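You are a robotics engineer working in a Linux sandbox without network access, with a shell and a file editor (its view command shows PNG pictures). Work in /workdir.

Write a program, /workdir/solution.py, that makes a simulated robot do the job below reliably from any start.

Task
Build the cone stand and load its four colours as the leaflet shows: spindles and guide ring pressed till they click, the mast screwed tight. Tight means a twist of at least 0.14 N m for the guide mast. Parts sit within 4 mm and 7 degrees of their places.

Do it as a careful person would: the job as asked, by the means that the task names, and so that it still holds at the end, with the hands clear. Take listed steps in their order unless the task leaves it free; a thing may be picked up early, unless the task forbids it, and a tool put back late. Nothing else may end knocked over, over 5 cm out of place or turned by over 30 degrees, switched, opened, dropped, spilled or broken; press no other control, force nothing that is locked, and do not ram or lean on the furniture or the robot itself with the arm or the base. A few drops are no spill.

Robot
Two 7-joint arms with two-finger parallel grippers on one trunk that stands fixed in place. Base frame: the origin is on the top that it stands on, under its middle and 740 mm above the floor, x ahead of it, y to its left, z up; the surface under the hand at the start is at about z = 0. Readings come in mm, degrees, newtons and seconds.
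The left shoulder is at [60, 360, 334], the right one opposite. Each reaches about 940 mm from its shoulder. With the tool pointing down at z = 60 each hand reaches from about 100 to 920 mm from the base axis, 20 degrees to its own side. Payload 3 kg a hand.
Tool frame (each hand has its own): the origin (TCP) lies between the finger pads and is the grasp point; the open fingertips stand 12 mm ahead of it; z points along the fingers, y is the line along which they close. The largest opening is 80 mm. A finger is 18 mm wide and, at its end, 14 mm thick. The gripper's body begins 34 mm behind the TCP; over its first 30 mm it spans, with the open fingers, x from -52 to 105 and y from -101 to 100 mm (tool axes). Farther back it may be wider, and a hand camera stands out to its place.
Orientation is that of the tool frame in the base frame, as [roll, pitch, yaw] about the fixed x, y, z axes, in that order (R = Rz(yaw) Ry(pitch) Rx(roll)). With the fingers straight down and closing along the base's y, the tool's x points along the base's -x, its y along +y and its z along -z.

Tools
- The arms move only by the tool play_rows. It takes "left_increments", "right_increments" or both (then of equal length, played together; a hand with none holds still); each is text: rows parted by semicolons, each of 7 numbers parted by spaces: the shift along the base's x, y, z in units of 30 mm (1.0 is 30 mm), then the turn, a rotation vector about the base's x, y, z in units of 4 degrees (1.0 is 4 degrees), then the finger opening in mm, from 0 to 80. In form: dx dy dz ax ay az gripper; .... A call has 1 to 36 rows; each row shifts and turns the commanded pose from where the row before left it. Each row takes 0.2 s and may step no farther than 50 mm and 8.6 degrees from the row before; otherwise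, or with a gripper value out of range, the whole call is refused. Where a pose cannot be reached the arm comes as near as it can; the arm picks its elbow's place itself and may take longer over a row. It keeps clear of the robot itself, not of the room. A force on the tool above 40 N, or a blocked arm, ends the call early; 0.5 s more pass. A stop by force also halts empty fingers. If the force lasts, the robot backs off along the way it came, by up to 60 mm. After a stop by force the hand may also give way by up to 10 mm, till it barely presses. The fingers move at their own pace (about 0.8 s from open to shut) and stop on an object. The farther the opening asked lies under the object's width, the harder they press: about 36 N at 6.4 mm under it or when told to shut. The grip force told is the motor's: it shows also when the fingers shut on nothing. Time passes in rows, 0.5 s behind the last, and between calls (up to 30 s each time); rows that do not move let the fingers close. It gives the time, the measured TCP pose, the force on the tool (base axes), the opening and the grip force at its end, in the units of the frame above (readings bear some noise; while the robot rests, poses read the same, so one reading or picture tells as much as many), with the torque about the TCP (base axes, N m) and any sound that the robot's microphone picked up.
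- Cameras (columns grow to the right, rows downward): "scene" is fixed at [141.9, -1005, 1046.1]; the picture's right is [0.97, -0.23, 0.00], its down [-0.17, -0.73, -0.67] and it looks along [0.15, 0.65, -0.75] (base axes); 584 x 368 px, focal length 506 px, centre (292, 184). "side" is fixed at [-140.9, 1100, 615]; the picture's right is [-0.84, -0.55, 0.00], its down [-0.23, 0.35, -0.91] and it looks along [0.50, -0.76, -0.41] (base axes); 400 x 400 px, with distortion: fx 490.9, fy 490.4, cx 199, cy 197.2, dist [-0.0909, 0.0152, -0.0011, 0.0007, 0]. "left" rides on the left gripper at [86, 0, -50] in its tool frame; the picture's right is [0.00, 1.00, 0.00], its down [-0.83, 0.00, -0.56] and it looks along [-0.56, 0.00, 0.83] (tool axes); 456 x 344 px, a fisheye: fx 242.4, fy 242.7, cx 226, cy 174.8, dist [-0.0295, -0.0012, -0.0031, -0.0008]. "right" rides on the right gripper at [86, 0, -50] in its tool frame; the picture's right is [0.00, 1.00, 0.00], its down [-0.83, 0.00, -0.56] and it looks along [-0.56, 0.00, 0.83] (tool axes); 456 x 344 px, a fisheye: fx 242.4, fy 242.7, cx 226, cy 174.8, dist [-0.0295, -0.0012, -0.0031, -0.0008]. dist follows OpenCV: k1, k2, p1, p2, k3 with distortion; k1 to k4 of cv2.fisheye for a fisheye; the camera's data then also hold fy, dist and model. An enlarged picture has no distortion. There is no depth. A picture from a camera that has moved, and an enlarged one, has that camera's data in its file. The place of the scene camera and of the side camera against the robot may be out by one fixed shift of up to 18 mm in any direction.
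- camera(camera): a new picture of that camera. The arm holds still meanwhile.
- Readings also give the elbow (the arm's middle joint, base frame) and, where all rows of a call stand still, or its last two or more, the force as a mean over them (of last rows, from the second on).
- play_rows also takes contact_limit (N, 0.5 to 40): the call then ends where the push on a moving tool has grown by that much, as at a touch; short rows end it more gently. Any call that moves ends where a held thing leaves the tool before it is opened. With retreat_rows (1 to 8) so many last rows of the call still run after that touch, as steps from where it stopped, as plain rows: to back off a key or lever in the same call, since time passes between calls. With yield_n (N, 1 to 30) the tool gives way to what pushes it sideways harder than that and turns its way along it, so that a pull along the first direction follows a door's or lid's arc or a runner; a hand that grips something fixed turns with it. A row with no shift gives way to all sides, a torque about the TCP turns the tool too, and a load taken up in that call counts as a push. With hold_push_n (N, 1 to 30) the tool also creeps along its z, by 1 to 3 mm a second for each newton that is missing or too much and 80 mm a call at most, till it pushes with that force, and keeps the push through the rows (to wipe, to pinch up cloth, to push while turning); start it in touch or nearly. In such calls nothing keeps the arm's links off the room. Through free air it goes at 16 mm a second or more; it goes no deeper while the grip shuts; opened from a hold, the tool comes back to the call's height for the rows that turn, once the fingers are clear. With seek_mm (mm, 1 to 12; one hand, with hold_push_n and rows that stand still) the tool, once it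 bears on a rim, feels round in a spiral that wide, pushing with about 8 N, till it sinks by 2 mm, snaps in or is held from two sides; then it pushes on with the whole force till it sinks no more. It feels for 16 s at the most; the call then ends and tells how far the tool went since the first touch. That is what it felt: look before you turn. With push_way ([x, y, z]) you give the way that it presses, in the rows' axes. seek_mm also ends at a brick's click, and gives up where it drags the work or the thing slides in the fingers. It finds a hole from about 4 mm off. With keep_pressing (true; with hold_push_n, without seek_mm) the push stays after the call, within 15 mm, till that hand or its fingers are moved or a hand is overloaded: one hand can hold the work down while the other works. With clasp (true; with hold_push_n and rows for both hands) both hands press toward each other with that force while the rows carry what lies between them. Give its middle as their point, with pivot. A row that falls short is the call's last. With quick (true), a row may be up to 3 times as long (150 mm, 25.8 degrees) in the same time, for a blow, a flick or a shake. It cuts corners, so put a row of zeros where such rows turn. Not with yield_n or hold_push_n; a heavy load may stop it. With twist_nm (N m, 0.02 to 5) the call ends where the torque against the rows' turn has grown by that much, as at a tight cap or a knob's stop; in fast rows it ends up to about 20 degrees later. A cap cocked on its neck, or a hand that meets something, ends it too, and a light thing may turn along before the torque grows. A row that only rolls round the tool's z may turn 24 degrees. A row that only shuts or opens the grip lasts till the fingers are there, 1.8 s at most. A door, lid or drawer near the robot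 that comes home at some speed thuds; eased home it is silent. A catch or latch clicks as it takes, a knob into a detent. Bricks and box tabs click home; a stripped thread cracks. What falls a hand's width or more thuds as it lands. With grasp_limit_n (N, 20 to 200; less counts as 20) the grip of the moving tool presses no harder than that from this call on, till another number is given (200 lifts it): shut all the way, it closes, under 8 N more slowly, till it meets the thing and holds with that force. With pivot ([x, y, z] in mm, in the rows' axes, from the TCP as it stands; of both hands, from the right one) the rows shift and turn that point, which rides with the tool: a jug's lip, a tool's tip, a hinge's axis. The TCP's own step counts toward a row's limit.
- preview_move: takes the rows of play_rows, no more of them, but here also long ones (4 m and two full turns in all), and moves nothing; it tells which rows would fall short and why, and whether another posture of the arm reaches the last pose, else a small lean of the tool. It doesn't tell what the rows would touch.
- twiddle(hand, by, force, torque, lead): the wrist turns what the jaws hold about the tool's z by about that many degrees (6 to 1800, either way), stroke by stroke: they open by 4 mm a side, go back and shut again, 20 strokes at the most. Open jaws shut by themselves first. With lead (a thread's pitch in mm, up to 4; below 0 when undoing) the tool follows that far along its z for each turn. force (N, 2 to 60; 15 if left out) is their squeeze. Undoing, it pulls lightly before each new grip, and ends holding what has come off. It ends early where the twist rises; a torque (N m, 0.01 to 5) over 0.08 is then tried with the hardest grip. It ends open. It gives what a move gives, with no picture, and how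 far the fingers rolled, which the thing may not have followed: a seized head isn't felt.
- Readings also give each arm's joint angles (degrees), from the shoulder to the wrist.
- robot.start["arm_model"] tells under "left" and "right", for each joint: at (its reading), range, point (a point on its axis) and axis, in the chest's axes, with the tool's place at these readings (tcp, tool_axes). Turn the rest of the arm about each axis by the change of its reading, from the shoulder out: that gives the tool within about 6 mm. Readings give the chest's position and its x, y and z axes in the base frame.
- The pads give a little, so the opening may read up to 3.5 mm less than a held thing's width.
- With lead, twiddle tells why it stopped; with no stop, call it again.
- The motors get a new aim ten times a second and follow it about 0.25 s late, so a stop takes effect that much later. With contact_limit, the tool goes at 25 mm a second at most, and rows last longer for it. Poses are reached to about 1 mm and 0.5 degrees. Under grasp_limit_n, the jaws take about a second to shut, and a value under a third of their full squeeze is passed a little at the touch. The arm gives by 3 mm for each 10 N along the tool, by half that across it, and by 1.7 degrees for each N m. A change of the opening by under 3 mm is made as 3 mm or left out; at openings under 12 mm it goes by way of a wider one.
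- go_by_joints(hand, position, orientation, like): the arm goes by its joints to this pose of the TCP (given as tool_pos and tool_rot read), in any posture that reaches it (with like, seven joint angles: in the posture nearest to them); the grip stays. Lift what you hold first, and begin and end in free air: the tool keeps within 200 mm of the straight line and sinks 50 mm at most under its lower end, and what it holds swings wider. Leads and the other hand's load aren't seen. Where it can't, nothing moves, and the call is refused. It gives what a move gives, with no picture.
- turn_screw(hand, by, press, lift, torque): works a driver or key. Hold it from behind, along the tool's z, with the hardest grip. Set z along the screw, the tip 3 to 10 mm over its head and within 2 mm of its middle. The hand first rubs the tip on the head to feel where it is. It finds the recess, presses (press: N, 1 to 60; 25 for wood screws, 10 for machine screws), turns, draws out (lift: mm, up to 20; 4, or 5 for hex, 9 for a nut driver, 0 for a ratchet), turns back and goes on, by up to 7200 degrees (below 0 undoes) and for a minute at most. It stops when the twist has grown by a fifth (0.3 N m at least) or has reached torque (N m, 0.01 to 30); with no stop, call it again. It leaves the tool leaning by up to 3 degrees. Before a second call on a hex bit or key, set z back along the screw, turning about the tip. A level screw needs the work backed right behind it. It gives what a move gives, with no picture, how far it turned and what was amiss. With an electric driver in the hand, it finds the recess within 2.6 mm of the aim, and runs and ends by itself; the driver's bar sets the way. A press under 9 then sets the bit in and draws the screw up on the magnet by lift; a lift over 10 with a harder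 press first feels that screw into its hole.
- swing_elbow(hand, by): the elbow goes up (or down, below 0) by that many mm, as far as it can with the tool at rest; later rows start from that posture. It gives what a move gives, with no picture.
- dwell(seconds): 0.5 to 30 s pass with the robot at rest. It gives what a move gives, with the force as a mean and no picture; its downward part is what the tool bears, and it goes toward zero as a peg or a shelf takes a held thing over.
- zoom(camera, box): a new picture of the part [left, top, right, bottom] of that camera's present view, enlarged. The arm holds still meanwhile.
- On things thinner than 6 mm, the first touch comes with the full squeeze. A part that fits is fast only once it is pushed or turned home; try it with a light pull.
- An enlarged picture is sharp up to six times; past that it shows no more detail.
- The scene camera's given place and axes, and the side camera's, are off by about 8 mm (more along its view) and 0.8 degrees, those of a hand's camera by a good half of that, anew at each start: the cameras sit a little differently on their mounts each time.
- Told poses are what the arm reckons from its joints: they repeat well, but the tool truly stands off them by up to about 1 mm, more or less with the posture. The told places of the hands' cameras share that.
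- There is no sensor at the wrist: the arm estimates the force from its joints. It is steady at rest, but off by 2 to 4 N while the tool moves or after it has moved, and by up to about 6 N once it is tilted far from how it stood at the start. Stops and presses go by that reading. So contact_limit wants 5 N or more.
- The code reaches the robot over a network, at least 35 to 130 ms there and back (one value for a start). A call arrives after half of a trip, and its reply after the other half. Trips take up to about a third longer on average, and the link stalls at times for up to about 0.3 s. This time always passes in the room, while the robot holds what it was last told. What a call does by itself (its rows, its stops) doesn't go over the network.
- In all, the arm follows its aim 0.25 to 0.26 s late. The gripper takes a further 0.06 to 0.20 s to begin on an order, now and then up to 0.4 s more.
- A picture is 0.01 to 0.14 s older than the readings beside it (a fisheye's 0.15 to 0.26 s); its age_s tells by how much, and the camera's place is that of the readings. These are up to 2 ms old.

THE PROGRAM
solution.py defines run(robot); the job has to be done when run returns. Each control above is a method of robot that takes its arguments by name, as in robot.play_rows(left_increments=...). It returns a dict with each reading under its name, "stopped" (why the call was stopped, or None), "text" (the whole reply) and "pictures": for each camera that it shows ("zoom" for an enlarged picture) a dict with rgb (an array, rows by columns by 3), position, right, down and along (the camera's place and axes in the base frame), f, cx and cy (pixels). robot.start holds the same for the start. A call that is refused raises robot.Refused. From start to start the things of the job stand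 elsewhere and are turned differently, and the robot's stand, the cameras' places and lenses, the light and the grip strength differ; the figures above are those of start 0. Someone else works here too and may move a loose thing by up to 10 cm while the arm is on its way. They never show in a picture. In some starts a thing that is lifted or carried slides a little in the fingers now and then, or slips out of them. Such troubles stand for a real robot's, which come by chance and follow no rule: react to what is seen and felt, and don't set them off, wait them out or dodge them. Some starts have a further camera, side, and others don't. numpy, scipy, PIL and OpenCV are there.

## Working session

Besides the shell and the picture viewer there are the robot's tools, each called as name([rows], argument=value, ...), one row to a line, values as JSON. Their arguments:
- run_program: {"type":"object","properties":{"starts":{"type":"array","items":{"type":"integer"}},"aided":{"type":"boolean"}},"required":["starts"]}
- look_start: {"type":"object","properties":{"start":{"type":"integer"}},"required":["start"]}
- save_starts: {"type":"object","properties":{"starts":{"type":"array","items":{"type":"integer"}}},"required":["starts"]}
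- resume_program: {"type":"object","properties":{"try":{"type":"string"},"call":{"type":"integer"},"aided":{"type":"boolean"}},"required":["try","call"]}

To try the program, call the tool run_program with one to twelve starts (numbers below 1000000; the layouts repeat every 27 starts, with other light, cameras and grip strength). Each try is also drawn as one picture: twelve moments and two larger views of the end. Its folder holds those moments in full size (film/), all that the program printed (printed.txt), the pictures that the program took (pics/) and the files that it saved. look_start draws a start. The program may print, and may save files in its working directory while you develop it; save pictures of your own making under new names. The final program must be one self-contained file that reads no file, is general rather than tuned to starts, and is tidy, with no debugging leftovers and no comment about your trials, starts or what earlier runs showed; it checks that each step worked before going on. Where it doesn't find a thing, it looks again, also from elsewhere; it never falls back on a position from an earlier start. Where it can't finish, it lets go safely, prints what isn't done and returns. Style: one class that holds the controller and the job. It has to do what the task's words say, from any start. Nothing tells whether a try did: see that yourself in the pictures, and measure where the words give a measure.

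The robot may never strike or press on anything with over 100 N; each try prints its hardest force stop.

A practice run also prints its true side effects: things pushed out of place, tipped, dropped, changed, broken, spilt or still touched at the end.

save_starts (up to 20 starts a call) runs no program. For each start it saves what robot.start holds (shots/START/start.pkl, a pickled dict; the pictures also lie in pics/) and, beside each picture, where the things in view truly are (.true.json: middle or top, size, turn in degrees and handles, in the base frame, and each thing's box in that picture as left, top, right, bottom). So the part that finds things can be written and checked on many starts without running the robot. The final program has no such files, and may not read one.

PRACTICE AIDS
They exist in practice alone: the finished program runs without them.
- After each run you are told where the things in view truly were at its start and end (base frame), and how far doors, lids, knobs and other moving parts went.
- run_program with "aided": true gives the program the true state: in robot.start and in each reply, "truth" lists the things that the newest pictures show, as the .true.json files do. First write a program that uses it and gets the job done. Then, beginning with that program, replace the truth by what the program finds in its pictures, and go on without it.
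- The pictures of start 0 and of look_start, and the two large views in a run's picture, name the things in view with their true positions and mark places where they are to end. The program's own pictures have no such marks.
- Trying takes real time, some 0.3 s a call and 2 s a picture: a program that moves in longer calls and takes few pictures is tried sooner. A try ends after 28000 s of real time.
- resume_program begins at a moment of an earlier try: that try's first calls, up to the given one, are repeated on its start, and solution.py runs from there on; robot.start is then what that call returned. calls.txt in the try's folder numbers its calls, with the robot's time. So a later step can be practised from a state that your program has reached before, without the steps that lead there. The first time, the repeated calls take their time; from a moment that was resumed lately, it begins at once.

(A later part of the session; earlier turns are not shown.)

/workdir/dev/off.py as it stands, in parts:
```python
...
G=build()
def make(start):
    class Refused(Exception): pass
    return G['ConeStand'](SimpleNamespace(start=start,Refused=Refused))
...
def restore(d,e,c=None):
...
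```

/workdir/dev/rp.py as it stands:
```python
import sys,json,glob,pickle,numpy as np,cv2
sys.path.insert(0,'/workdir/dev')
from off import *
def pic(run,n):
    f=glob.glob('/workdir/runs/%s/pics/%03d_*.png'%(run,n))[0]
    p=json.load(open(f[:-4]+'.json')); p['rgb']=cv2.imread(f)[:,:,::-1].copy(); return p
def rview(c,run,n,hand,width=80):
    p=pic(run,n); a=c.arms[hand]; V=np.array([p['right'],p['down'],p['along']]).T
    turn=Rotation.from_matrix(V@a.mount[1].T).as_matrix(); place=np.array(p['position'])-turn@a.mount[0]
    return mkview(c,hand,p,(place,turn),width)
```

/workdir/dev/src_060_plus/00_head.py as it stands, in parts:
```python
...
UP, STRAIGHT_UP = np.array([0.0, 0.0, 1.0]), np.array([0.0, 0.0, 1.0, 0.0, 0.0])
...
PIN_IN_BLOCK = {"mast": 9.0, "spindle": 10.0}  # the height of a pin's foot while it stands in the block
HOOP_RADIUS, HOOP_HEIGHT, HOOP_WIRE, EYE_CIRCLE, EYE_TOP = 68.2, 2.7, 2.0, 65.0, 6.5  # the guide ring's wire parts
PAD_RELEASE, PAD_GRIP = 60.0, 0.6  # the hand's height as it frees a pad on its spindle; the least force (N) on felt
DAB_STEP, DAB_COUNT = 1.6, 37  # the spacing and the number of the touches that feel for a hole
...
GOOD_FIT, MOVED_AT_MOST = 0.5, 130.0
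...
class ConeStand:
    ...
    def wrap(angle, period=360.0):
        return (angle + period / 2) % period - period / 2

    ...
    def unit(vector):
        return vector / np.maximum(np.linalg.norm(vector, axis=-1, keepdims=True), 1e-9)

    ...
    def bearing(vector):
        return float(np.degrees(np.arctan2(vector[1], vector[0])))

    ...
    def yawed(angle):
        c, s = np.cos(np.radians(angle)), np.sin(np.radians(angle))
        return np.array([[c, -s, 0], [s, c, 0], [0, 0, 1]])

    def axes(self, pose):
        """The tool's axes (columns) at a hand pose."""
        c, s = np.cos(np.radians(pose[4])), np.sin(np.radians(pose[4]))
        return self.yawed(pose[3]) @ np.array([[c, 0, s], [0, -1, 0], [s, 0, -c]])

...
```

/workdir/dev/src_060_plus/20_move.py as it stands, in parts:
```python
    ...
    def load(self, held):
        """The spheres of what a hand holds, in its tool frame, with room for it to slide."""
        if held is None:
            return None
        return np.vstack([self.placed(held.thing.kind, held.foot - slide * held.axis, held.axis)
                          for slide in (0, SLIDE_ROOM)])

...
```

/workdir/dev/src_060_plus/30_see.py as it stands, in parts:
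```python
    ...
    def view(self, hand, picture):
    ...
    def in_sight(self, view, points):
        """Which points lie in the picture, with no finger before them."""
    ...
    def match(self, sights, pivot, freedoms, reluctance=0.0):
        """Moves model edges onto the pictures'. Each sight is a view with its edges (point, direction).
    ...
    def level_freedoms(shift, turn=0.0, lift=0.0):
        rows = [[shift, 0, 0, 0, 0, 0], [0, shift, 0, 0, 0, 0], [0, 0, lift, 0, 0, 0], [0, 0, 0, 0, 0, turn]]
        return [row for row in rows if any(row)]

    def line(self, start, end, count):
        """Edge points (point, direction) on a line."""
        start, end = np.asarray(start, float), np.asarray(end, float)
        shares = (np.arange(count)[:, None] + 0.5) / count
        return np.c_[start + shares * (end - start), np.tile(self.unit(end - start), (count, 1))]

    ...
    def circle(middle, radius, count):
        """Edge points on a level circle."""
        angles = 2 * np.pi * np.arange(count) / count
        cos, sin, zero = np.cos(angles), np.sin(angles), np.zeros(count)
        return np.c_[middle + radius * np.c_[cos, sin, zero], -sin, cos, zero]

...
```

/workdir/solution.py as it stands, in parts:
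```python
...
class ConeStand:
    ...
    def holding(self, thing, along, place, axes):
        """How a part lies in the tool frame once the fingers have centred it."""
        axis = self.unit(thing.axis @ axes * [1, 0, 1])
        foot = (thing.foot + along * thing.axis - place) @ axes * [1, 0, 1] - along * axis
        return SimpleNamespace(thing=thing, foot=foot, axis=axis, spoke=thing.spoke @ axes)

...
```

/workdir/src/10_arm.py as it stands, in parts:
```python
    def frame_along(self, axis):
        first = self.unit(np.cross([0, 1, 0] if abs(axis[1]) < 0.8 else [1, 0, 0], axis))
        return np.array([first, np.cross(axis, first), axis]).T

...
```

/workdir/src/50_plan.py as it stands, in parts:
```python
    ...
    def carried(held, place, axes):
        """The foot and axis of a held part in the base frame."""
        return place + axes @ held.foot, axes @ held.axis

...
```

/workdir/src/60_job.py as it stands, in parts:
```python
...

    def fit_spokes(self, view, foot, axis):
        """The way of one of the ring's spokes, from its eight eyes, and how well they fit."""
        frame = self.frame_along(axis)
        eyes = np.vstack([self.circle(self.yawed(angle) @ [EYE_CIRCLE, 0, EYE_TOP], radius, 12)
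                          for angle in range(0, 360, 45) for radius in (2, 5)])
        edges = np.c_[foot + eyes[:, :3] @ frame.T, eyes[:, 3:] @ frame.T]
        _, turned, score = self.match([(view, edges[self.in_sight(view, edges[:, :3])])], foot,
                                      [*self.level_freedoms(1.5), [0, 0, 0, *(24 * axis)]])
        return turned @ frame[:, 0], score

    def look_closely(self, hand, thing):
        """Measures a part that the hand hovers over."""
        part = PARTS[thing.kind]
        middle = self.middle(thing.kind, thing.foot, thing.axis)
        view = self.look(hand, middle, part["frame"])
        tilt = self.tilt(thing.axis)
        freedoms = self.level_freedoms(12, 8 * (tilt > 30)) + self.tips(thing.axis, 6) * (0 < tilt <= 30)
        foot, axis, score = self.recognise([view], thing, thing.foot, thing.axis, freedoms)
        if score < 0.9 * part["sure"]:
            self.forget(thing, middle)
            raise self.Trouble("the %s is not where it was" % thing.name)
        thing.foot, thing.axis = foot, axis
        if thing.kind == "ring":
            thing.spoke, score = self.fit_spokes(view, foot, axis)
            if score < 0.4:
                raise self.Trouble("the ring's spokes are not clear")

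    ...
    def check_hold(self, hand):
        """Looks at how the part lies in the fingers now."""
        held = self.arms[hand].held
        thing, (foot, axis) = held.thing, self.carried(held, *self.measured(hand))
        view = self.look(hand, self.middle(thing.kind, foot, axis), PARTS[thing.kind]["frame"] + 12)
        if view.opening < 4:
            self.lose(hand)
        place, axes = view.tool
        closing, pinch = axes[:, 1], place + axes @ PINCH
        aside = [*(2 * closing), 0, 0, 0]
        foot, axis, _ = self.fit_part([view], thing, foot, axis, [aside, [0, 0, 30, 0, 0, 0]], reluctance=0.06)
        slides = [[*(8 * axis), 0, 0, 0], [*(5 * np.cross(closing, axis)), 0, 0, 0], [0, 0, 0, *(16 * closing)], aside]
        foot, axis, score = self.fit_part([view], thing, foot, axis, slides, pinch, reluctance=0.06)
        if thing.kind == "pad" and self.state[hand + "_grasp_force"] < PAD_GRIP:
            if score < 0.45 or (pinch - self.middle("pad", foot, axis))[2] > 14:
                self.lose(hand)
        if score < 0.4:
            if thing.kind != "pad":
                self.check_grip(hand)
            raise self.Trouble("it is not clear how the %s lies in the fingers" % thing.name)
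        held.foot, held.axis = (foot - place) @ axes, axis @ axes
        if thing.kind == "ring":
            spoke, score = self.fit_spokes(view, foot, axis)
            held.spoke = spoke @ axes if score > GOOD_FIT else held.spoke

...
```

```bash
cd /workdir; python3 - <<'E'
import sys
sys.path.insert(0,'dev'); from ed import sub
s=open('src/60_job.py').read()
a=s.index('    def fit_spokes'); b=s.index('    def look_closely')
s=s[:a]+'''    def fit_spokes(self, view, foot, axis):
        """The way of one of the ring's eight spokes, from their flanks and their eyes, and how well those fit."""
        frame, groups = self.frame_along(axis), []
        for angle in range(0, 360, 45):
            outward = frame @ self.yawed(angle)[:, 0]
            spoke = self.line(*(foot + HOOP_HEIGHT * axis + radius * outward for radius in (18, 58)), 12)
            aside = np.r_[SPOKE_WIRE * self.unit(np.cross(outward, foot - view.eye)), 0, 0, 0]
            eye = np.vstack([self.circle(self.yawed(angle) @ [EYE_CIRCLE, 0, EYE_TOP], radius, 8) for radius in (2, 5)])
            groups += [spoke + aside, spoke - aside, np.c_[foot + eye[:, :3] @ frame.T, eye[:, 3:] @ frame.T]]
        edges = np.vstack(groups)
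        _, turned, score = self.match([(view, edges[self.in_sight(view, edges[:, :3])])], foot,
                                      [*self.level_freedoms(2), [0, 0, 0, *(24 * axis)]])
        return turned @ frame[:, 0], score

'''+s[b:]
open('src/60_job.py','w').write(s)
sub('00_head.py','''HOOP_RADIUS, HOOP_HEIGHT, HOOP_WIRE, EYE_CIRCLE, EYE_TOP = 68.2, 2.7, 2.0, 65.0, 6.5  # the guide ring's wire parts
''','''HOOP_RADIUS, HOOP_HEIGHT, HOOP_WIRE, SPOKE_WIRE = 68.2, 2.7, 2.0, 1.8  # the guide ring's wire parts
EYE_CIRCLE, EYE_TOP = 65.0, 6.5  # the eyes at the ends of its spokes
''')
E
cd dev; cat > t66.py <<'E'
from off import *
import os
C=[]
for r in sorted(glob.glob('/workdir/runs/0[2345]*/data.pkl'))[::-1]:
    try: d=pickle.load(open(r,'rb')); V=d['views']
    except Exception as e: continue
    for e in V:
        h=e['snap']['held']
        try:
            if e['tag']=='check_hold' and h is not None and h.thing.kind=='ring':
                c,v=restore(d,e); hand=e['hand']; held=c.arms[hand].held; old=v.tool[1]@held.spoke; c.look=lambda *a,**k: v
                c.fit_spokes=lambda *a: (old,0); c.check_hold(hand); foot,axis=c.carried(held,*v.tool)
            elif e['tag']=='look_closely' and np.linalg.norm(e['snap']['things'][-1].foot[:2]-e['tool'][0][:2])<25:
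                c,v=restore(d,e); t=c.things[-1]; c.look=lambda *a,**k: v
                c.look_closely(e['hand'],t); foot,axis,old=t.foot,t.axis,t.spoke
            else: continue
        except Exception as x: continue
        T=[t for t in (e.get('truth') or []) if 'ring' in t['name']]
        v.slopes={}; v.tints={}; v.hsv=None
        C.append((r[14:27],e['n'],e['tag'],v,foot,axis,c.bearing(old),T[0]['yaw'] if T else None))
pickle.dump(C,open('/tmp/rings.pkl','wb')); print(len(C))
E
timeout 500 python3 t66.py; cat > t67.py <<'E'
from off import *
C=pickle.load(open('/tmp/rings.pkl','rb')); c=make(pickle.load(open('state183.pkl','rb'))['start'])
for w in (1.4,1.8,2.2):
    G['SPOKE_WIRE']=w; S={'check_hold':[],'look_closely':[]}
    for r,n,tag,v,foot,axis,old,true in C[::4]:
        S[tag].append(c.fit_spokes(v,foot,axis)[1])
    print(w,{k:np.percentile(x,[0,10,50]) for k,x in S.items()})
G['SPOKE_WIRE']=1.8; err=[]; S={'check_hold':[],'look_closely':[]}
for r,n,tag,v,foot,axis,old,true in C:
    s,sc=c.fit_spokes(v,foot,axis); b=c.bearing(s); S[tag].append(sc)
    if true is not None: err.append(c.wrap(b-true,45))
    if abs(c.wrap(b-old,45))>1.8 or sc<0.42: print(r,n,tag,'%.1f s%.2f'%(c.wrap(b-old,45),sc),true and '%.1f'%c.wrap(b-true,45))
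print(np.abs(err).max(),np.std(err),len(err),{k:np.percentile(x,[0,10,50]) for k,x in S.items()})
E
timeout 300 python3 t67.py
```

```text
162
1.4 {'check_hold': array([0.49, 0.52, 0.57]), 'look_closely': array([0.55, 0.57, 0.59])}
1.8 {'check_hold': array([0.47, 0.51, 0.56]), 'look_closely': array([0.53, 0.57, 0.59])}
2.2 {'check_hold': array([0.43, 0.45, 0.52]), 'look_closely': array([0.54, 0.57, 0.58])}
037_start132/ 505 check_hold 3.2 s0.56 -0.7
037_start132/ 512 check_hold 3.3 s0.66 0.1
031_start115/ 616 check_hold -6.1 s0.67 None
031_start115/ 622 check_hold -6.6 s0.57 None
031_start112/ 510 check_hold -3.6 s0.59 None
031_start112/ 516 check_hold -3.8 s0.71 None
030_start101/ 509 check_hold 2.7 s0.62 None
1.5767446987998994 0.47095180653375585 43 {'check_hold': array([0.47, 0.51, 0.57]), 'look_closely': array([0.52, 0.56, 0.6 ])}
```

```bash
cd /workdir; python3 - <<'E'
import sys
sys.path.insert(0,'dev'); from ed import sub
sub('00_head.py','68.2, 2.7, 2.0, 1.8','68.2, 2.7, 2.0, 1.6')
sub('60_job.py','if score > GOOD_FIT else held.spoke','if score > 0.4 else held.spoke')
E
cat > dev/t68.py <<'E'
from rp import *
c=make(pickle.load(open('state183.pkl','rb'))['start']); ring=c.things[-1]; R='064_start196'
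for n in (562,568):
    v=rview(c,R,n,'right',22); place,axes=v.tool
    pinch=place+axes@G['PINCH']; ring.foot=pinch-17*UP; ring.axis=UP
    c.arms['right'].held=h=c.holding(ring,17,place,axes); ring.foot=None; c.look=lambda *a: v; c.state['right_grasp_force']=30
    c.check_hold('right'); print(n,c.wrap(c.bearing(axes@h.spoke)+108,45),c.fit_spokes(v,*c.carried(h,place,axes))[1])
E
(cd dev; python3 t68.py); cat src/*.py > solution.py; cp solution.py dev/cand_065.py; awk 'length>120' solution.py
```

```text
562 -17.93752138941622 0.564795959454634
568 -5.98266634892687 0.5333870585873813
```

run_program(starts=[203,204,205,206,207,208,209,210,211,212,213,214])

```text
start 203: the program ran to its end; ended at 1057 s after 544 calls; force stops 0; side effects: none; picture: runs/065_start203/film.png
truly, at the start (base frame, mm): cone stand base middle [335.0, 12.0, 8.0], turned -103.0 degrees; felt pad middle [295.0, 301.0, 5.0], turned -92.0 degrees; red embroidery cone middle [365.0, -157.0, 50.0], turned -84.0 degrees; felt pad middle [192.0, 284.0, 5.0], turned -96.0 degrees; yellow embroidery cone middle [179.0, -284.0, 50.0], turned -126.0 degrees; felt pad middle [373.0, 299.0, 5.0], turned -90.0 degrees; green embroidery cone middle [367.0, -239.0, 50.0], turned -69.0 degrees; felt pad middle [478.0, 419.0, 5.0], turned -59.0 degrees; blue embroidery cone middle [273.0, -193.0, 50.0], turned -101.0 degrees; cone spindle middle [206.0, 201.0, 52.0], turned -92.0 degrees; cone spindle middle [255.0, 199.0, 52.0], turned -92.0 degrees; cone spindle middle [305.0, 197.0, 52.0], turned -92.0 degrees; cone spindle middle [355.0, 195.0, 52.0], turned -92.0 degrees; guide mast middle [405.0, 193.0, 95.0], turned -92.0 degrees; guide ring middle [468.0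, -398.0, 13.0], turned -83.0 degrees; yarn cake middle [740.0, 1.0, 550.0], turned -86.0 degrees
truly, at the end (base frame, mm): cone stand base middle [335.0, 11.0, 8.0], turned -104.0 degrees; felt pad middle [298.0, 71.0, 20.0], turned -28.0 degrees; red embroidery cone middle [397.0, 47.0, 74.0], turned -53.0 degrees; felt pad middle [396.0, 48.0, 20.0], turned -88.0 degrees; yellow embroidery cone middle [371.0, -48.0, 74.0], turned -170.0 degrees; felt pad middle [372.0, -50.0, 20.0], turned 152.0 degrees; green embroidery cone middle [298.0, 69.0, 74.0], turned -23.0 degrees; felt pad middle [274.0, -27.0, 20.0], turned -178.0 degrees; blue embroidery cone middle [275.0, -28.0, 74.0], turned -129.0 degrees; cone spindle middle [275.0, -26.0, 47.0], turned -149.0 degrees; cone spindle middle [298.0, 71.0, 47.0], turned 31.0 degrees; cone spindle middle [372.0, -50.0, 47.0], turned -103.0 degrees; cone spindle middle [395.0, 48.0, 47.0], turned -58.0 degrees; guide mast middle [335.0, 11.0, 90.0], turned -100.0 degrees; guide ring middle [335.0, 11.0, 178.0], turned -13.0 degrees; yarn cake middle [740.0, -370.0, 550.0], turned -95.0 degrees
Trying again: the felt pad slipped out of the left hand
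Trying again: the left hand met something on its way down to the felt pad
Trying again: the left hand met something on its way down to the felt pad
The cone stand is built and loaded.

start 204: the program ran to its end; ended at 1047 s after 503 calls; force stops 0; side effects: none; picture: runs/065_start204/film.png
truly, at the start (base frame, mm): cone stand base middle [321.0, 0.0, 8.0], turned -102.0 degrees; felt pad middle [162.0, 239.0, 5.0], turned -90.0 degrees; red embroidery cone middle [404.0, -188.0, 50.0], turned -107.0 degrees; felt pad middle [297.0, 335.0, 5.0], turned -81.0 degrees; yellow embroidery cone middle [201.0, -231.0, 50.0], turned -126.0 degrees; felt pad middle [399.0, 294.0, 5.0], turned -101.0 degrees; green embroidery cone middle [508.0, -214.0, 50.0], turned -71.0 degrees; felt pad middle [410.0, 394.0, 5.0], turned -100.0 degrees; blue embroidery cone middle [315.0, -206.0, 50.0], turned -88.0 degrees; cone spindle middle [281.0, 196.0, 52.0], turned -96.0 degrees; cone spindle middle [331.0, 191.0, 52.0], turned -96.0 degrees; cone spindle middle [381.0, 187.0, 52.0], turned -96.0 degrees; cone spindle middle [431.0, 182.0, 52.0], turned -96.0 degrees; guide mast middle [481.0, 177.0, 95.0], turned -96.0 degrees; guide ring middle [383.0, -383.0, 13.0], turned -114.0 degrees; yarn cake middle [740.0, -165.0, 550.0], turned -89.0 degrees
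truly, at the end (base frame, mm): cone stand base middle [321.0, 0.0, 8.0], turned -102.0 degrees; felt pad middle [261.0, -37.0, 20.0], turned -148.0 degrees; red embroidery cone middle [380.0, 38.0, 74.0], turned -75.0 degrees; felt pad middle [380.0, 38.0, 20.0], turned -93.0 degrees; yellow embroidery cone middle [359.0, -59.0, 74.0], turned -123.0 degrees; felt pad middle [359.0, -60.0, 20.0], turned -158.0 degrees; green embroidery cone middle [284.0, 59.0, 74.0], turned -53.0 degrees; felt pad middle [283.0, 60.0, 20.0], turned 97.0 degrees; blue embroidery cone middle [262.0, -39.0, 74.0], turned -130.0 degrees; cone spindle middle [261.0, -38.0, 47.0], turned 2.0 degrees; cone spindle middle [283.0, 60.0, 47.0], turned 33.0 degrees; cone spindle middle [359.0, -59.0, 47.0], turned -177.0 degrees; cone spindle middle [380.0, 38.0, 47.0], turned -57.0 degrees; guide mast middle [321.0, 0.0, 90.0], turned -101.0 degrees; guide ring middle [321.0, 0.0, 178.0], turned -102.0 degrees; ribbon reel middle [744.0, 380.0, 11.0], turned -80.0 degrees
The cone stand is built and loaded.

start 205: the program ran to its end; ended at 1018 s after 515 calls; force stops 0; side effects: none; picture: runs/065_start205/film.png
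truly, at the start (base frame, mm): cone stand base middle [336.0, 37.0, 8.0], turned -90.0 degrees; felt pad middle [275.0, 294.0, 5.0], turned -97.0 degrees; red embroidery cone middle [419.0, -174.0, 50.0], turned -115.0 degrees; felt pad middle [257.0, 425.0, 5.0], turned -93.0 degrees; yellow embroidery cone middle [320.0, -270.0, 50.0], turned -99.0 degrees; felt pad middle [440.0, 308.0, 5.0], turned -99.0 degrees; green embroidery cone middle [419.0, -275.0, 50.0], turned -87.0 degrees; felt pad middle [352.0, 322.0, 5.0], turned -88.0 degrees; blue embroidery cone middle [228.0, -176.0, 50.0], turned -91.0 degrees; cone spindle middle [242.0, 186.0, 52.0], turned -82.0 degrees; cone spindle middle [291.0, 192.0, 52.0], turned -82.0 degrees; cone spindle middle [341.0, 199.0, 52.0], turned -82.0 degrees; cone spindle middle [391.0, 205.0, 52.0], turned -82.0 degrees; guide mast middle [440.0, 212.0, 95.0], turned -82.0 degrees; guide ring middle [291.0, -452.0, 13.0], turned -119.0 degrees; cone stand leaflet middle [615.0, -80.0, 133.0], turned -82.0 degrees
truly, at the end (base frame, mm): cone stand base middle [336.0, 37.0, 8.0], turned -90.0 degrees; felt pad middle [386.0, -13.0, 20.0], turned -157.0 degrees; red embroidery cone middle [385.0, 88.0, 74.0], turned -54.0 degrees; felt pad middle [386.0, 86.0, 20.0], turned -105.0 degrees; yellow embroidery cone middle [387.0, -12.0, 74.0], turned -129.0 degrees; felt pad middle [286.0, -13.0, 20.0], turned 21.0 degrees; green embroidery cone middle [287.0, 86.0, 74.0], turned -27.0 degrees; felt pad middle [285.0, 87.0, 20.0], turned -134.0 degrees; blue embroidery cone middle [287.0, -14.0, 74.0], turned -106.0 degrees; cone spindle middle [286.0, -14.0, 47.0], turned 31.0 degrees; cone spindle middle [286.0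, 86.0, 47.0], turned 45.0 degrees; cone spindle middle [386.0, -13.0, 47.0], turned -105.0 degrees; cone spindle middle [386.0, 87.0, 47.0], turned -45.0 degrees; guide mast middle [336.0, 37.0, 90.0], turned -87.0 degrees; guide ring middle [336.0, 37.0, 178.0], turned -44.0 degrees; yarn cake middle [740.0, -370.0, 550.0], turned -95.0 degrees
The cone stand is built and loaded.

start 206: the program ran to its end; ended at 1046 s after 547 calls; force stops 0; side effects: none; picture: runs/065_start206/film.png
truly, at the start (base frame, mm): cone stand base middle [321.0, -20.0, 8.0], turned -89.0 degrees; felt pad middle [209.0, 243.0, 5.0], turned -111.0 degrees; red embroidery cone middle [478.0, -129.0, 50.0], turned -95.0 degrees; felt pad middle [297.0, 319.0, 5.0], turned -89.0 degrees; yellow embroidery cone middle [289.0, -253.0, 50.0], turned -56.0 degrees; felt pad middle [399.0, 318.0, 5.0], turned -91.0 degrees; green embroidery cone middle [519.0, -248.0, 50.0], turned -105.0 degrees; felt pad middle [410.0, 406.0, 5.0], turned -92.0 degrees; blue embroidery cone middle [156.0, -123.0, 50.0], turned -117.0 degrees; cone spindle middle [292.0, 214.0, 52.0], turned -92.0 degrees; cone spindle middle [342.0, 213.0, 52.0], turned -92.0 degrees; cone spindle middle [392.0, 212.0, 52.0], turned -92.0 degrees; cone spindle middle [442.0, 210.0, 52.0], turned -92.0 degrees; guide mast middle [492.0, 209.0, 95.0], turned -92.0 degrees; guide ring middle [413.0, -435.0, 13.0], turned -85.0 degrees; cone stand leaflet middle [679.0, 39.0, 133.0], turned -94.0 degrees
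truly, at the end (base frame, mm): cone stand base middle [321.0, -20.0, 8.0], turned -90.0 degrees; felt pad middle [371.0, 30.0, 20.0], turned -44.0 degrees; red embroidery cone middle [372.0, 30.0, 74.0], turned -49.0 degrees; felt pad middle [271.0, 30.0, 20.0], turned 46.0 degrees; yellow embroidery cone middle [371.0, -69.0, 74.0], turned -72.0 degrees; felt pad middle [372.0, -70.0, 20.0], turned 161.0 degrees; green embroidery cone middle [272.0, 30.0, 74.0], turned -75.0 degrees; felt pad middle [272.0, -70.0, 20.0], turned 179.0 degrees; blue embroidery cone middle [273.0, -71.0, 74.0], turned -131.0 degrees; cone spindle middle [272.0, -70.0, 47.0], turned 121.0 degrees; cone spindle middle [271.0, 30.0, 47.0], turned 135.0 degrees; cone spindle middle [372.0, -70.0, 47.0], turned -164.0 degrees; cone spindle middle [371.0, 30.0, 47.0], turned -45.0 degrees; guide mast middle [321.0, -20.0, 90.0], turned -176.0 degrees; guide ring middle [321.0, -20.0, 178.0], turned 1.0 degrees; yarn cake middle [740.0, -370.0, 550.0], turned -95.0 degrees
Trying again: the felt pad slipped out of the left hand
The cone stand is built and loaded.

start 207: the program ran to its end; ended at 988 s after 507 calls; force stops 0; side effects: none; picture: runs/065_start207/film.png
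truly, at the start (base frame, mm): cone stand base middle [345.0, 55.0, 8.0], turned -77.0 degrees; felt pad middle [223.0, 368.0, 5.0], turned -88.0 degrees; red embroidery cone middle [385.0, -142.0, 50.0], turned -84.0 degrees; felt pad middle [302.0, 462.0, 5.0], turned -106.0 degrees; yellow embroidery cone middle [179.0, -228.0, 50.0], turned -90.0 degrees; felt pad middle [482.0, 341.0, 5.0], turned -96.0 degrees; green embroidery cone middle [350.0, -224.0, 50.0], turned -74.0 degrees; felt pad middle [379.0, 362.0, 5.0], turned -92.0 degrees; blue embroidery cone middle [255.0, -116.0, 50.0], turned -59.0 degrees; cone spindle middle [172.0, 225.0, 52.0], turned -91.0 degrees; cone spindle middle [222.0, 225.0, 52.0], turned -91.0 degrees; cone spindle middle [272.0, 224.0, 52.0], turned -91.0 degrees; cone spindle middle [322.0, 224.0, 52.0], turned -91.0 degrees; guide mast middle [372.0, 223.0, 95.0], turned -91.0 degrees; guide ring middle [330.0, -394.0, 13.0], turned -65.0 degrees; cone stand leaflet middle [631.0, 64.0, 133.0], turned -100.0 degrees
truly, at the end (base frame, mm): cone stand base middle [345.0, 55.0, 8.0], turned -77.0 degrees; felt pad middle [383.0, 114.0, 20.0], turned -74.0 degrees; red embroidery cone middle [384.0, 113.0, 74.0], turned -11.0 degrees; felt pad middle [307.0, -6.0, 20.0], turned 148.0 degrees; yellow embroidery cone middle [404.0, 15.0, 74.0], turned -79.0 degrees; felt pad middle [286.0, 92.0, 20.0], turned 97.0 degrees; green embroidery cone middle [286.0, 91.0, 74.0], turned -2.0 degrees; felt pad middle [405.0, 17.0, 20.0], turned -169.0 degrees; blue embroidery cone middle [308.0, -6.0, 74.0], turned -61.0 degrees; cone spindle middle [307.0, -5.0, 47.0], turned -122.0 degrees; cone spindle middle [285.0,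 92.0, 47.0], turned 178.0 degrees; cone spindle middle [405.0, 17.0, 47.0], turned 147.0 degrees; cone spindle middle [383.0, 114.0, 47.0], turned -122.0 degrees; guide mast middle [345.0, 55.0, 90.0], turned -92.0 degrees; guide ring middle [345.0, 55.0, 178.0], turned -34.0 degrees; yarn cake middle [740.0, 230.0, 550.0], turned -94.0 degrees
The cone stand is built and loaded.

start 208: the program ran to its end; ended at 1090 s after 525 calls; force stops 0; side effects: none; picture: runs/065_start208/film.png
truly, at the start (base frame, mm): cone stand base middle [310.0, 14.0, 8.0], turned -108.0 degrees; felt pad middle [216.0, 291.0, 5.0], turned -58.0 degrees; red embroidery cone middle [392.0, -189.0, 50.0], turned -90.0 degrees; felt pad middle [292.0, 410.0, 5.0], turned -81.0 degrees; yellow embroidery cone middle [180.0, -212.0, 50.0], turned -105.0 degrees; felt pad middle [346.0, 281.0, 5.0], turned -110.0 degrees; green embroidery cone middle [285.0, -280.0, 50.0], turned -71.0 degrees; felt pad middle [380.0, 401.0, 5.0], turned -82.0 degrees; blue embroidery cone middle [282.0, -177.0, 50.0], turned -100.0 degrees; cone spindle middle [248.0, 182.0, 52.0], turned -87.0 degrees; cone spindle middle [298.0, 185.0, 52.0], turned -87.0 degrees; cone spindle middle [348.0, 188.0, 52.0], turned -87.0 degrees; cone spindle middle [398.0, 191.0, 52.0], turned -87.0 degrees; guide mast middle [448.0, 194.0, 95.0], turned -87.0 degrees; guide ring middle [393.0, -446.0, 13.0], turned -72.0 degrees; cone stand leaflet middle [608.0, -88.0, 133.0], turned -96.0 degrees
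truly, at the end (base frame, mm): cone stand base middle [310.0, 14.0, 8.0], turned -108.0 degrees; felt pad middle [373.0, 45.0, 20.0], turned -46.0 degrees; red embroidery cone middle [374.0, 44.0, 74.0], turned -48.0 degrees; felt pad middle [247.0, -18.0, 20.0], turned 156.0 degrees; yellow embroidery cone middle [340.0, -49.0, 74.0], turned -109.0 degrees; felt pad middle [278.0, 77.0, 20.0], turned -96.0 degrees; green embroidery cone middle [279.0, 77.0, 74.0], turned -15.0 degrees; felt pad middle [341.0, -49.0, 20.0], turned -100.0 degrees; blue embroidery cone middle [246.0, -18.0, 74.0], turned -133.0 degrees; cone spindle middle [247.0, -18.0, 47.0], turned 13.0 degrees; cone spindle middle [278.0, 77.0, 47.0], turned 27.0 degrees; cone spindle middle [342.0, -49.0, 47.0], turned -168.0 degrees; cone spindle middle [373.0, 46.0, 47.0], turned -63.0 degrees; guide mast middle [310.0, 14.0, 90.0], turned -92.0 degrees; guide ring middle [310.0, 14.0, 178.0], turned -19.0 degrees; cone stand leaflet middle [608.0, -88.0, 133.0], turned -96.0 degrees
The cone stand is built and loaded.

start 209: the program ran to its end; ended at 1139 s after 581 calls; force stops 0; side effects: none; picture: runs/065_start209/film.png
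truly, at the start (base frame, mm): cone stand base middle [310.0, -8.0, 8.0], turned -78.0 degrees; felt pad middle [214.0, 303.0, 5.0], turned -70.0 degrees; red embroidery cone middle [373.0, -174.0, 50.0], turned -107.0 degrees; felt pad middle [310.0, 370.0, 5.0], turned -78.0 degrees; yellow embroidery cone middle [219.0, -279.0, 50.0], turned -63.0 degrees; felt pad middle [389.0, 302.0, 5.0], turned -88.0 degrees; green embroidery cone middle [315.0, -262.0, 50.0], turned -77.0 degrees; felt pad middle [411.0, 403.0, 5.0], turned -95.0 degrees; blue embroidery cone middle [282.0, -168.0, 50.0], turned -80.0 degrees; cone spindle middle [189.0, 211.0, 52.0], turned -93.0 degrees; cone spindle middle [239.0, 208.0, 52.0], turned -93.0 degrees; cone spindle middle [289.0, 205.0, 52.0], turned -93.0 degrees; cone spindle middle [339.0, 202.0, 52.0], turned -93.0 degrees; guide mast middle [389.0, 199.0, 95.0], turned -93.0 degrees; guide ring middle [450.0, -410.0, 13.0], turned -66.0 degrees; yarn cake middle [740.0, 1.0, 550.0], turned -86.0 degrees
truly, at the end (base frame, mm): cone stand base middle [310.0, -8.0, 8.0], turned -78.0 degrees; felt pad middle [271.0, -67.0, 20.0], turned 167.0 degrees; red embroidery cone middle [347.0, 51.0, 74.0], turned -125.0 degrees; felt pad middle [250.0, 31.0, 20.0], turned 117.0 degrees; yellow embroidery cone middle [368.0, -47.0, 74.0], turned -21.0 degrees; felt pad middle [349.0, 51.0, 20.0], turned -91.0 degrees; green embroidery cone middle [251.0, 30.0, 74.0], turned -171.0 degrees; felt pad middle [369.0, -47.0, 20.0], turned -173.0 degrees; blue embroidery cone middle [272.0, -68.0, 74.0], turned -99.0 degrees; cone spindle middle [271.0, -67.0, 47.0], turned -168.0 degrees; cone spindle middle [251.0, 31.0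, 47.0], turned 147.0 degrees; cone spindle middle [369.0, -46.0, 47.0], turned -93.0 degrees; cone spindle middle [349.0, 52.0, 47.0], turned -123.0 degrees; guide mast middle [310.0, -8.0, 90.0], turned -92.0 degrees; guide ring middle [310.0, -8.0, 178.0], turned -33.0 degrees; yarn cake middle [740.0, -370.0, 550.0], turned -95.0 degrees
The cone stand is built and loaded.

start 210: the program ran to its end; ended at 1235 s after 639 calls; force stops 0; side effects: none; picture: runs/065_start210/film.png
truly, at the start (base frame, mm): cone stand base middle [330.0, 6.0, 8.0], turned -117.0 degrees; felt pad middle [161.0, 214.0, 5.0], turned -110.0 degrees; red embroidery cone middle [399.0, -193.0, 50.0], turned -96.0 degrees; felt pad middle [305.0, 323.0, 5.0], turned -57.0 degrees; yellow embroidery cone middle [171.0, -228.0, 50.0], turned -95.0 degrees; felt pad middle [469.0, 299.0, 5.0], turned -103.0 degrees; green embroidery cone middle [489.0, -283.0, 50.0], turned -118.0 degrees; felt pad middle [344.0, 417.0, 5.0], turned -103.0 degrees; blue embroidery cone middle [256.0, -190.0, 50.0], turned -93.0 degrees; cone spindle middle [264.0, 189.0, 52.0], turned -85.0 degrees; cone spindle middle [313.0, 193.0, 52.0], turned -85.0 degrees; cone spindle middle [363.0, 198.0, 52.0], turned -85.0 degrees; cone spindle middle [413.0, 202.0, 52.0], turned -85.0 degrees; guide mast middle [463.0, 207.0, 95.0], turned -85.0 degrees; guide ring middle [347.0, -441.0, 13.0], turned -127.0 degrees; cone stand leaflet middle [660.0, 13.0, 133.0], turned -92.0 degrees
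truly, at the end (base frame, mm): cone stand base middle [330.0, 6.0, 8.0], turned -117.0 degrees; felt pad middle [307.0, 73.0, 20.0], turned -2.0 degrees; red embroidery cone middle [398.0, 27.0, 74.0], turned -63.0 degrees; felt pad middle [351.0, -61.0, 20.0], turned -84.0 degrees; yellow embroidery cone middle [351.0, -61.0, 74.0], turned -108.0 degrees; felt pad middle [397.0, 28.0, 20.0], turned -71.0 degrees; green embroidery cone middle [307.0, 73.0, 74.0], turned -100.0 degrees; felt pad middle [263.0, -15.0, 20.0], turned 125.0 degrees; blue embroidery cone middle [263.0, -16.0, 74.0], turned -42.0 degrees; cone spindle middle [262.0, -16.0, 47.0], turned -105.0 degrees; cone spindle middle [307.0, 74.0, 47.0], turned 18.0 degrees; cone spindle middle [352.0, -61.0, 47.0], turned -176.0 degrees; cone spindle middle [397.0, 28.0, 47.0], turned -72.0 degrees; guide mast middle [330.0, 6.0, 90.0], turned -83.0 degrees; guide ring middle [330.0, 6.0, 178.0], turned -72.0 degrees; yarn cake middle [740.0, -370.0, 550.0], turned -95.0 degrees
Trying again: the spindle slipped out of the right hand
The cone stand is built and loaded.

start 211: the program ran to its end; ended at 1033 s after 504 calls; force stops 0; side effects: none; picture: runs/065_start211/film.png
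truly, at the start (base frame, mm): cone stand base middle [292.0, -1.0, 8.0], turned -99.0 degrees; felt pad middle [232.0, 293.0, 5.0], turned -106.0 degrees; red embroidery cone middle [386.0, -174.0, 50.0], turned -69.0 degrees; felt pad middle [279.0, 426.0, 5.0], turned -85.0 degrees; yellow embroidery cone middle [264.0, -252.0, 50.0], turned -68.0 degrees; felt pad middle [449.0, 290.0, 5.0], turned -97.0 degrees; green embroidery cone middle [348.0, -284.0, 50.0], turned -85.0 degrees; felt pad middle [422.0, 430.0, 5.0], turned -102.0 degrees; blue embroidery cone middle [213.0, -165.0, 50.0], turned -100.0 degrees; cone spindle middle [191.0, 183.0, 52.0], turned -89.0 degrees; cone spindle middle [241.0, 185.0, 52.0], turned -89.0 degrees; cone spindle middle [291.0, 186.0, 52.0], turned -89.0 degrees; cone spindle middle [341.0, 187.0, 52.0], turned -89.0 degrees; guide mast middle [391.0, 188.0, 95.0], turned -89.0 degrees; guide ring middle [356.0, -446.0, 13.0], turned -102.0 degrees; cone stand leaflet middle [580.0, -78.0, 133.0], turned -79.0 degrees
truly, at the end (base frame, mm): cone stand base middle [292.0, -1.0, 8.0], turned -99.0 degrees; felt pad middle [348.0, 41.0, 20.0], turned -143.0 degrees; red embroidery cone middle [349.0, 39.0, 74.0], turned -17.0 degrees; felt pad middle [250.0, 56.0, 20.0], turned 67.0 degrees; yellow embroidery cone middle [333.0, -58.0, 74.0], turned -91.0 degrees; felt pad middle [334.0, -58.0, 20.0], turned -180.0 degrees; green embroidery cone middle [249.0, 54.0, 74.0], turned -32.0 degrees; felt pad middle [235.0, -43.0, 20.0], turned 144.0 degrees; blue embroidery cone middle [235.0, -44.0, 74.0], turned -123.0 degrees; cone spindle middle [235.0, -43.0, 47.0], turned -129.0 degrees; cone spindle middle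 [250.0, 56.0, 47.0], turned 36.0 degrees; cone spindle middle [334.0, -58.0, 47.0], turned -83.0 degrees; cone spindle middle [349.0, 41.0, 47.0], turned -53.0 degrees; guide mast middle [292.0, -1.0, 90.0], turned -94.0 degrees; guide ring middle [292.0, -1.0, 178.0], turned -8.0 degrees; yarn cake middle [740.0, -370.0, 550.0], turned -95.0 degrees
The cone stand is built and loaded.

start 212: the program ran to its end; ended at 1047 s after 518 calls; force stops 0; side effects: none; picture: runs/065_start212/film.png
truly, at the start (base frame, mm): cone stand base middle [316.0, 19.0, 8.0], turned -93.0 degrees; felt pad middle [196.0, 305.0, 5.0], turned -107.0 degrees; red embroidery cone middle [401.0, -144.0, 50.0], turned -97.0 degrees; felt pad middle [311.0, 421.0, 5.0], turned -91.0 degrees; yellow embroidery cone middle [204.0, -139.0, 50.0], turned -97.0 degrees; felt pad middle [383.0, 302.0, 5.0], turned -81.0 degrees; green embroidery cone middle [358.0, -252.0, 50.0], turned -105.0 degrees; felt pad middle [499.0, 328.0, 5.0], turned -63.0 degrees; blue embroidery cone middle [288.0, -146.0, 50.0], turned -113.0 degrees; cone spindle middle [254.0, 221.0, 52.0], turned -93.0 degrees; cone spindle middle [304.0, 219.0, 52.0], turned -93.0 degrees; cone spindle middle [354.0, 216.0, 52.0], turned -93.0 degrees; cone spindle middle [404.0, 214.0, 52.0], turned -93.0 degrees; guide mast middle [454.0, 212.0, 95.0], turned -93.0 degrees; guide ring middle [226.0, -397.0, 13.0], turned -95.0 degrees; cone stand leaflet middle [571.0, -95.0, 133.0], turned -94.0 degrees
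truly, at the end (base frame, mm): cone stand base middle [316.0, 19.0, 8.0], turned -93.0 degrees; felt pad middle [369.0, 66.0, 20.0], turned -95.0 degrees; red embroidery cone middle [370.0, 64.0, 74.0], turned -41.0 degrees; felt pad middle [269.0, 71.0, 20.0], turned 102.0 degrees; yellow embroidery cone middle [363.0, -35.0, 74.0], turned -131.0 degrees; felt pad middle [363.0, -34.0, 20.0], turned 27.0 degrees; green embroidery cone middle [269.0, 70.0, 74.0], turned -48.0 degrees; felt pad middle [263.0, -29.0, 20.0], turned -156.0 degrees; blue embroidery cone middle [263.0, -29.0, 74.0], turned -146.0 degrees; cone spindle middle [264.0, -29.0, 47.0], turned -152.0 degrees; cone spindle middle [269.0, 71.0, 47.0], turned 41.0 degrees; cone spindle middle [363.0, -34.0, 47.0], turned -78.0 degrees; cone spindle middle [369.0, 66.0, 47.0], turned -48.0 degrees; guide mast middle [316.0, 19.0, 90.0], turned -92.0 degrees; guide ring middle [316.0, 19.0, 178.0], turned -2.0 degrees; cone stand leaflet middle [571.0, -95.0, 133.0], turned -94.0 degrees
The cone stand is built and loaded.

start 213: the program ran to its end; ended at 1198 s after 564 calls; force stops 0; side effects: none; picture: runs/065_start213/film.png
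truly, at the start (base frame, mm): cone stand base middle [302.0, 32.0, 8.0], turned -94.0 degrees; felt pad middle [206.0, 312.0, 5.0], turned -90.0 degrees; red embroidery cone middle [412.0, -187.0, 50.0], turned -117.0 degrees; felt pad middle [253.0, 412.0, 5.0], turned -110.0 degrees; yellow embroidery cone middle [201.0, -171.0, 50.0], turned -103.0 degrees; felt pad middle [396.0, 299.0, 5.0], turned -106.0 degrees; green embroidery cone middle [310.0, -239.0, 50.0], turned -90.0 degrees; felt pad middle [492.0, 293.0, 5.0], turned -96.0 degrees; blue embroidery cone middle [283.0, -146.0, 50.0], turned -94.0 degrees; cone spindle middle [205.0, 186.0, 52.0], turned -84.0 degrees; cone spindle middle [255.0, 191.0, 52.0], turned -84.0 degrees; cone spindle middle [305.0, 196.0, 52.0], turned -84.0 degrees; cone spindle middle [354.0, 202.0, 52.0], turned -84.0 degrees; guide mast middle [404.0, 207.0, 95.0], turned -84.0 degrees; guide ring middle [270.0, -371.0, 13.0], turned -88.0 degrees; cone stand leaflet middle [663.0, 69.0, 133.0], turned -90.0 degrees
truly, at the end (base frame, mm): cone stand base middle [302.0, 32.0, 8.0], turned -94.0 degrees; felt pad middle [255.0, 86.0, 20.0], turned 11.0 degrees; red embroidery cone middle [356.0, 78.0, 74.0], turned -74.0 degrees; felt pad middle [356.0, 78.0, 20.0], turned -129.0 degrees; yellow embroidery cone middle [347.0, -22.0, 74.0], turned -77.0 degrees; felt pad middle [348.0, -21.0, 20.0], turned -140.0 degrees; green embroidery cone middle [256.0, 85.0, 74.0], turned 85.0 degrees; felt pad middle [248.0, -14.0, 20.0], turned -175.0 degrees; blue embroidery cone middle [249.0, -15.0, 74.0], turned -128.0 degrees; cone spindle middle [248.0, -14.0, 47.0], turned -125.0 degrees; cone spindle middle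 [255.0, 86.0, 47.0], turned 41.0 degrees; cone spindle middle [348.0, -22.0, 47.0], turned -93.0 degrees; cone spindle middle [355.0, 78.0, 47.0], turned -49.0 degrees; guide mast middle [302.0, 32.0, 90.0], turned -165.0 degrees; guide ring middle [302.0, 32.0, 178.0], turned -49.0 degrees; yarn cake middle [740.0, -165.0, 550.0], turned -89.0 degrees
Trying again: the red cone is not where it was
The cone stand is built and loaded.

start 214: the program ran to its end; ended at 1031 s after 530 calls; force stops 1, the hardest at 40 N; side effects: none; picture: runs/065_start214/film.png
truly, at the start (base frame, mm): cone stand base middle [373.0, 38.0, 8.0], turned -92.0 degrees; felt pad middle [201.0, 305.0, 5.0], turned -112.0 degrees; red embroidery cone middle [447.0, -123.0, 50.0], turned -107.0 degrees; felt pad middle [300.0, 380.0, 5.0], turned -118.0 degrees; yellow embroidery cone middle [312.0, -267.0, 50.0], turned -79.0 degrees; felt pad middle [517.0, 279.0, 5.0], turned -62.0 degrees; green embroidery cone middle [412.0, -255.0, 50.0], turned -127.0 degrees; felt pad middle [478.0, 393.0, 5.0], turned -80.0 degrees; blue embroidery cone middle [269.0, -177.0, 50.0], turned -64.0 degrees; cone spindle middle [225.0, 207.0, 52.0], turned -87.0 degrees; cone spindle middle [274.0, 210.0, 52.0], turned -87.0 degrees; cone spindle middle [324.0, 212.0, 52.0], turned -87.0 degrees; cone spindle middle [374.0, 215.0, 52.0], turned -87.0 degrees; guide mast middle [424.0, 217.0, 95.0], turned -87.0 degrees; guide ring middle [325.0, -418.0, 13.0], turned -86.0 degrees; cone stand leaflet middle [644.0, -54.0, 133.0], turned -77.0 degrees
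truly, at the end (base frame, mm): cone stand base middle [373.0, 37.0, 8.0], turned -92.0 degrees; felt pad middle [425.0, 86.0, 20.0], turned -46.0 degrees; red embroidery cone middle [425.0, 85.0, 74.0], turned -63.0 degrees; felt pad middle [325.0, 89.0, 20.0], turned 60.0 degrees; yellow embroidery cone middle [421.0, -14.0, 74.0], turned -111.0 degrees; felt pad middle [421.0, -14.0, 20.0], turned -122.0 degrees; green embroidery cone middle [323.0, 88.0, 74.0], turned -69.0 degrees; felt pad middle [321.0, -11.0, 20.0], turned -171.0 degrees; blue embroidery cone middle [321.0, -11.0, 74.0], turned -80.0 degrees; cone spindle middle [321.0, -11.0, 47.0], turned -137.0 degrees; cone spindle middle [324.0, 89.0, 47.0], turned 43.0 degrees; cone spindle middle [421.0, -14.0, 48.0], turned -97.0 degrees; cone spindle middle [424.0, 86.0, 47.0], turned -47.0 degrees; guide mast middle [373.0, 37.0, 90.0], turned -107.0 degrees; guide ring middle [373.0, 37.0, 178.0], turned -47.0 degrees; yarn cake middle [740.0, 379.0, 550.0], turned -93.0 degrees
The cone stand is built and loaded.
```

```bash
cd /workdir; cmp solution.py dev/cand_065.py && echo same; wc -l solution.py; ls runs | tail -14; ls runs/065_start214; cat runs/065_start214/printed.txt | tail -40; grep -n -i -E "stop|force" runs/065_start214/calls.txt | head -30
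```

```text
same
2143 solution.py
064_start201
064_start202
065_start203
065_start204
065_start205
065_start206
065_start207
065_start208
065_start209
065_start210
065_start211
065_start212
065_start213
065_start214
calls.txt
film
film.png
pics
printed.txt
solution.py
The cone stand is built and loaded.
```

```bash
cd /workdir; grep -n -E "open\(|pickle|truth|np\.load|imread|imwrite|\.save\(|^class |^def |^import|^from" solution.py; grep -n -i -E "#.*(start [0-9]|trial|earlier run|run [0-9])" solution.py
```

```text
7:import contextlib
8:import copy
9:import itertools
10:from types import SimpleNamespace
12:import cv2
13:import numpy as np
14:from scipy.optimize import least_squares
15:from scipy.spatial.transform import Rotation
117:class ConeStand:
2142:def run(robot):
```

```bash
cd /workdir; wc -l runs/065_start214/calls.txt; cut -c1-200 runs/065_start214/calls.txt | head -20; ls runs/065_start214/film; grep -n "contact_limit\|hold_push_n" solution.py | head -40
```

```text
530 runs/065_start214/calls.txt
1 1.6 s play_rows
2 3.4 s play_rows
3 5.3 s play_rows
4 7.4 s play_rows
5 8.7 s dwell
6 8.8 s camera
7 8.9 s camera
8 13.6 s zoom
9 22.4 s play_rows
10 25.5 s go_by_joints
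11 29.7 s go_by_joints
12 32.3 s play_rows
13 33.8 s go_by_joints
14 35.4 s play_rows
15 36.4 s play_rows
16 37.8 s dwell
17 37.9 s zoom
18 39.3 s play_rows
19 40.9 s play_rows
20 44.2 s play_rows
00_0s.png
01_30s.png
02_68s.png
03_95s.png
04_127s.png
05_165s.png
06_348s.png
07_433s.png
08_539s.png
09_665s.png
10_916s.png
11_1031s.png
485:        arm.aim = (place, axes) if followed and not reply["stopped"] and "hold_push_n" not in options else now
515:        if count > 2 and "contact_limit" not in options:
649:            self.glide(hand, self.raised(pose, 30), contact_limit=15)
1765:            self.glide(hand, self.pose(hand) + push.stroke, contact_limit=15)
1800:    def descend(self, hand, pose, contact_limit, way=STRAIGHT_UP):
1803:        self.glide(hand, pose, contact_limit=contact_limit)
1837:                self.glide(hand, righted, contact_limit=12)
1934:            self.nudge(hand, -19 * UP, 12, contact_limit=7)
1959:            self.nudge(hand, (hole - self.held_foot(hand) - 4.5 * UP) * UP, 7, contact_limit=6)
1970:            self.nudge(hand, (max(place.home + 1, place.entry - 8) - self.held_foot(hand)[2]) * UP, 5, contact_limit=6)
1983:            text = self.rest(hand, 8, hold_push_n=force, push_way=[0, 0, -1], **seeking)["text"]
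2001:                self.nudge(hand, (knob - arm.aim[0][2]) * UP, 4, contact_limit=8)
2070:                    self.glide(hand, self.raised(pose, max(CARRY_FLOOR - low, 0) + 20), contact_limit=20)
2124:            self.glide(hand, self.raised(pose, 14 - pose[2]), contact_limit=8)
```

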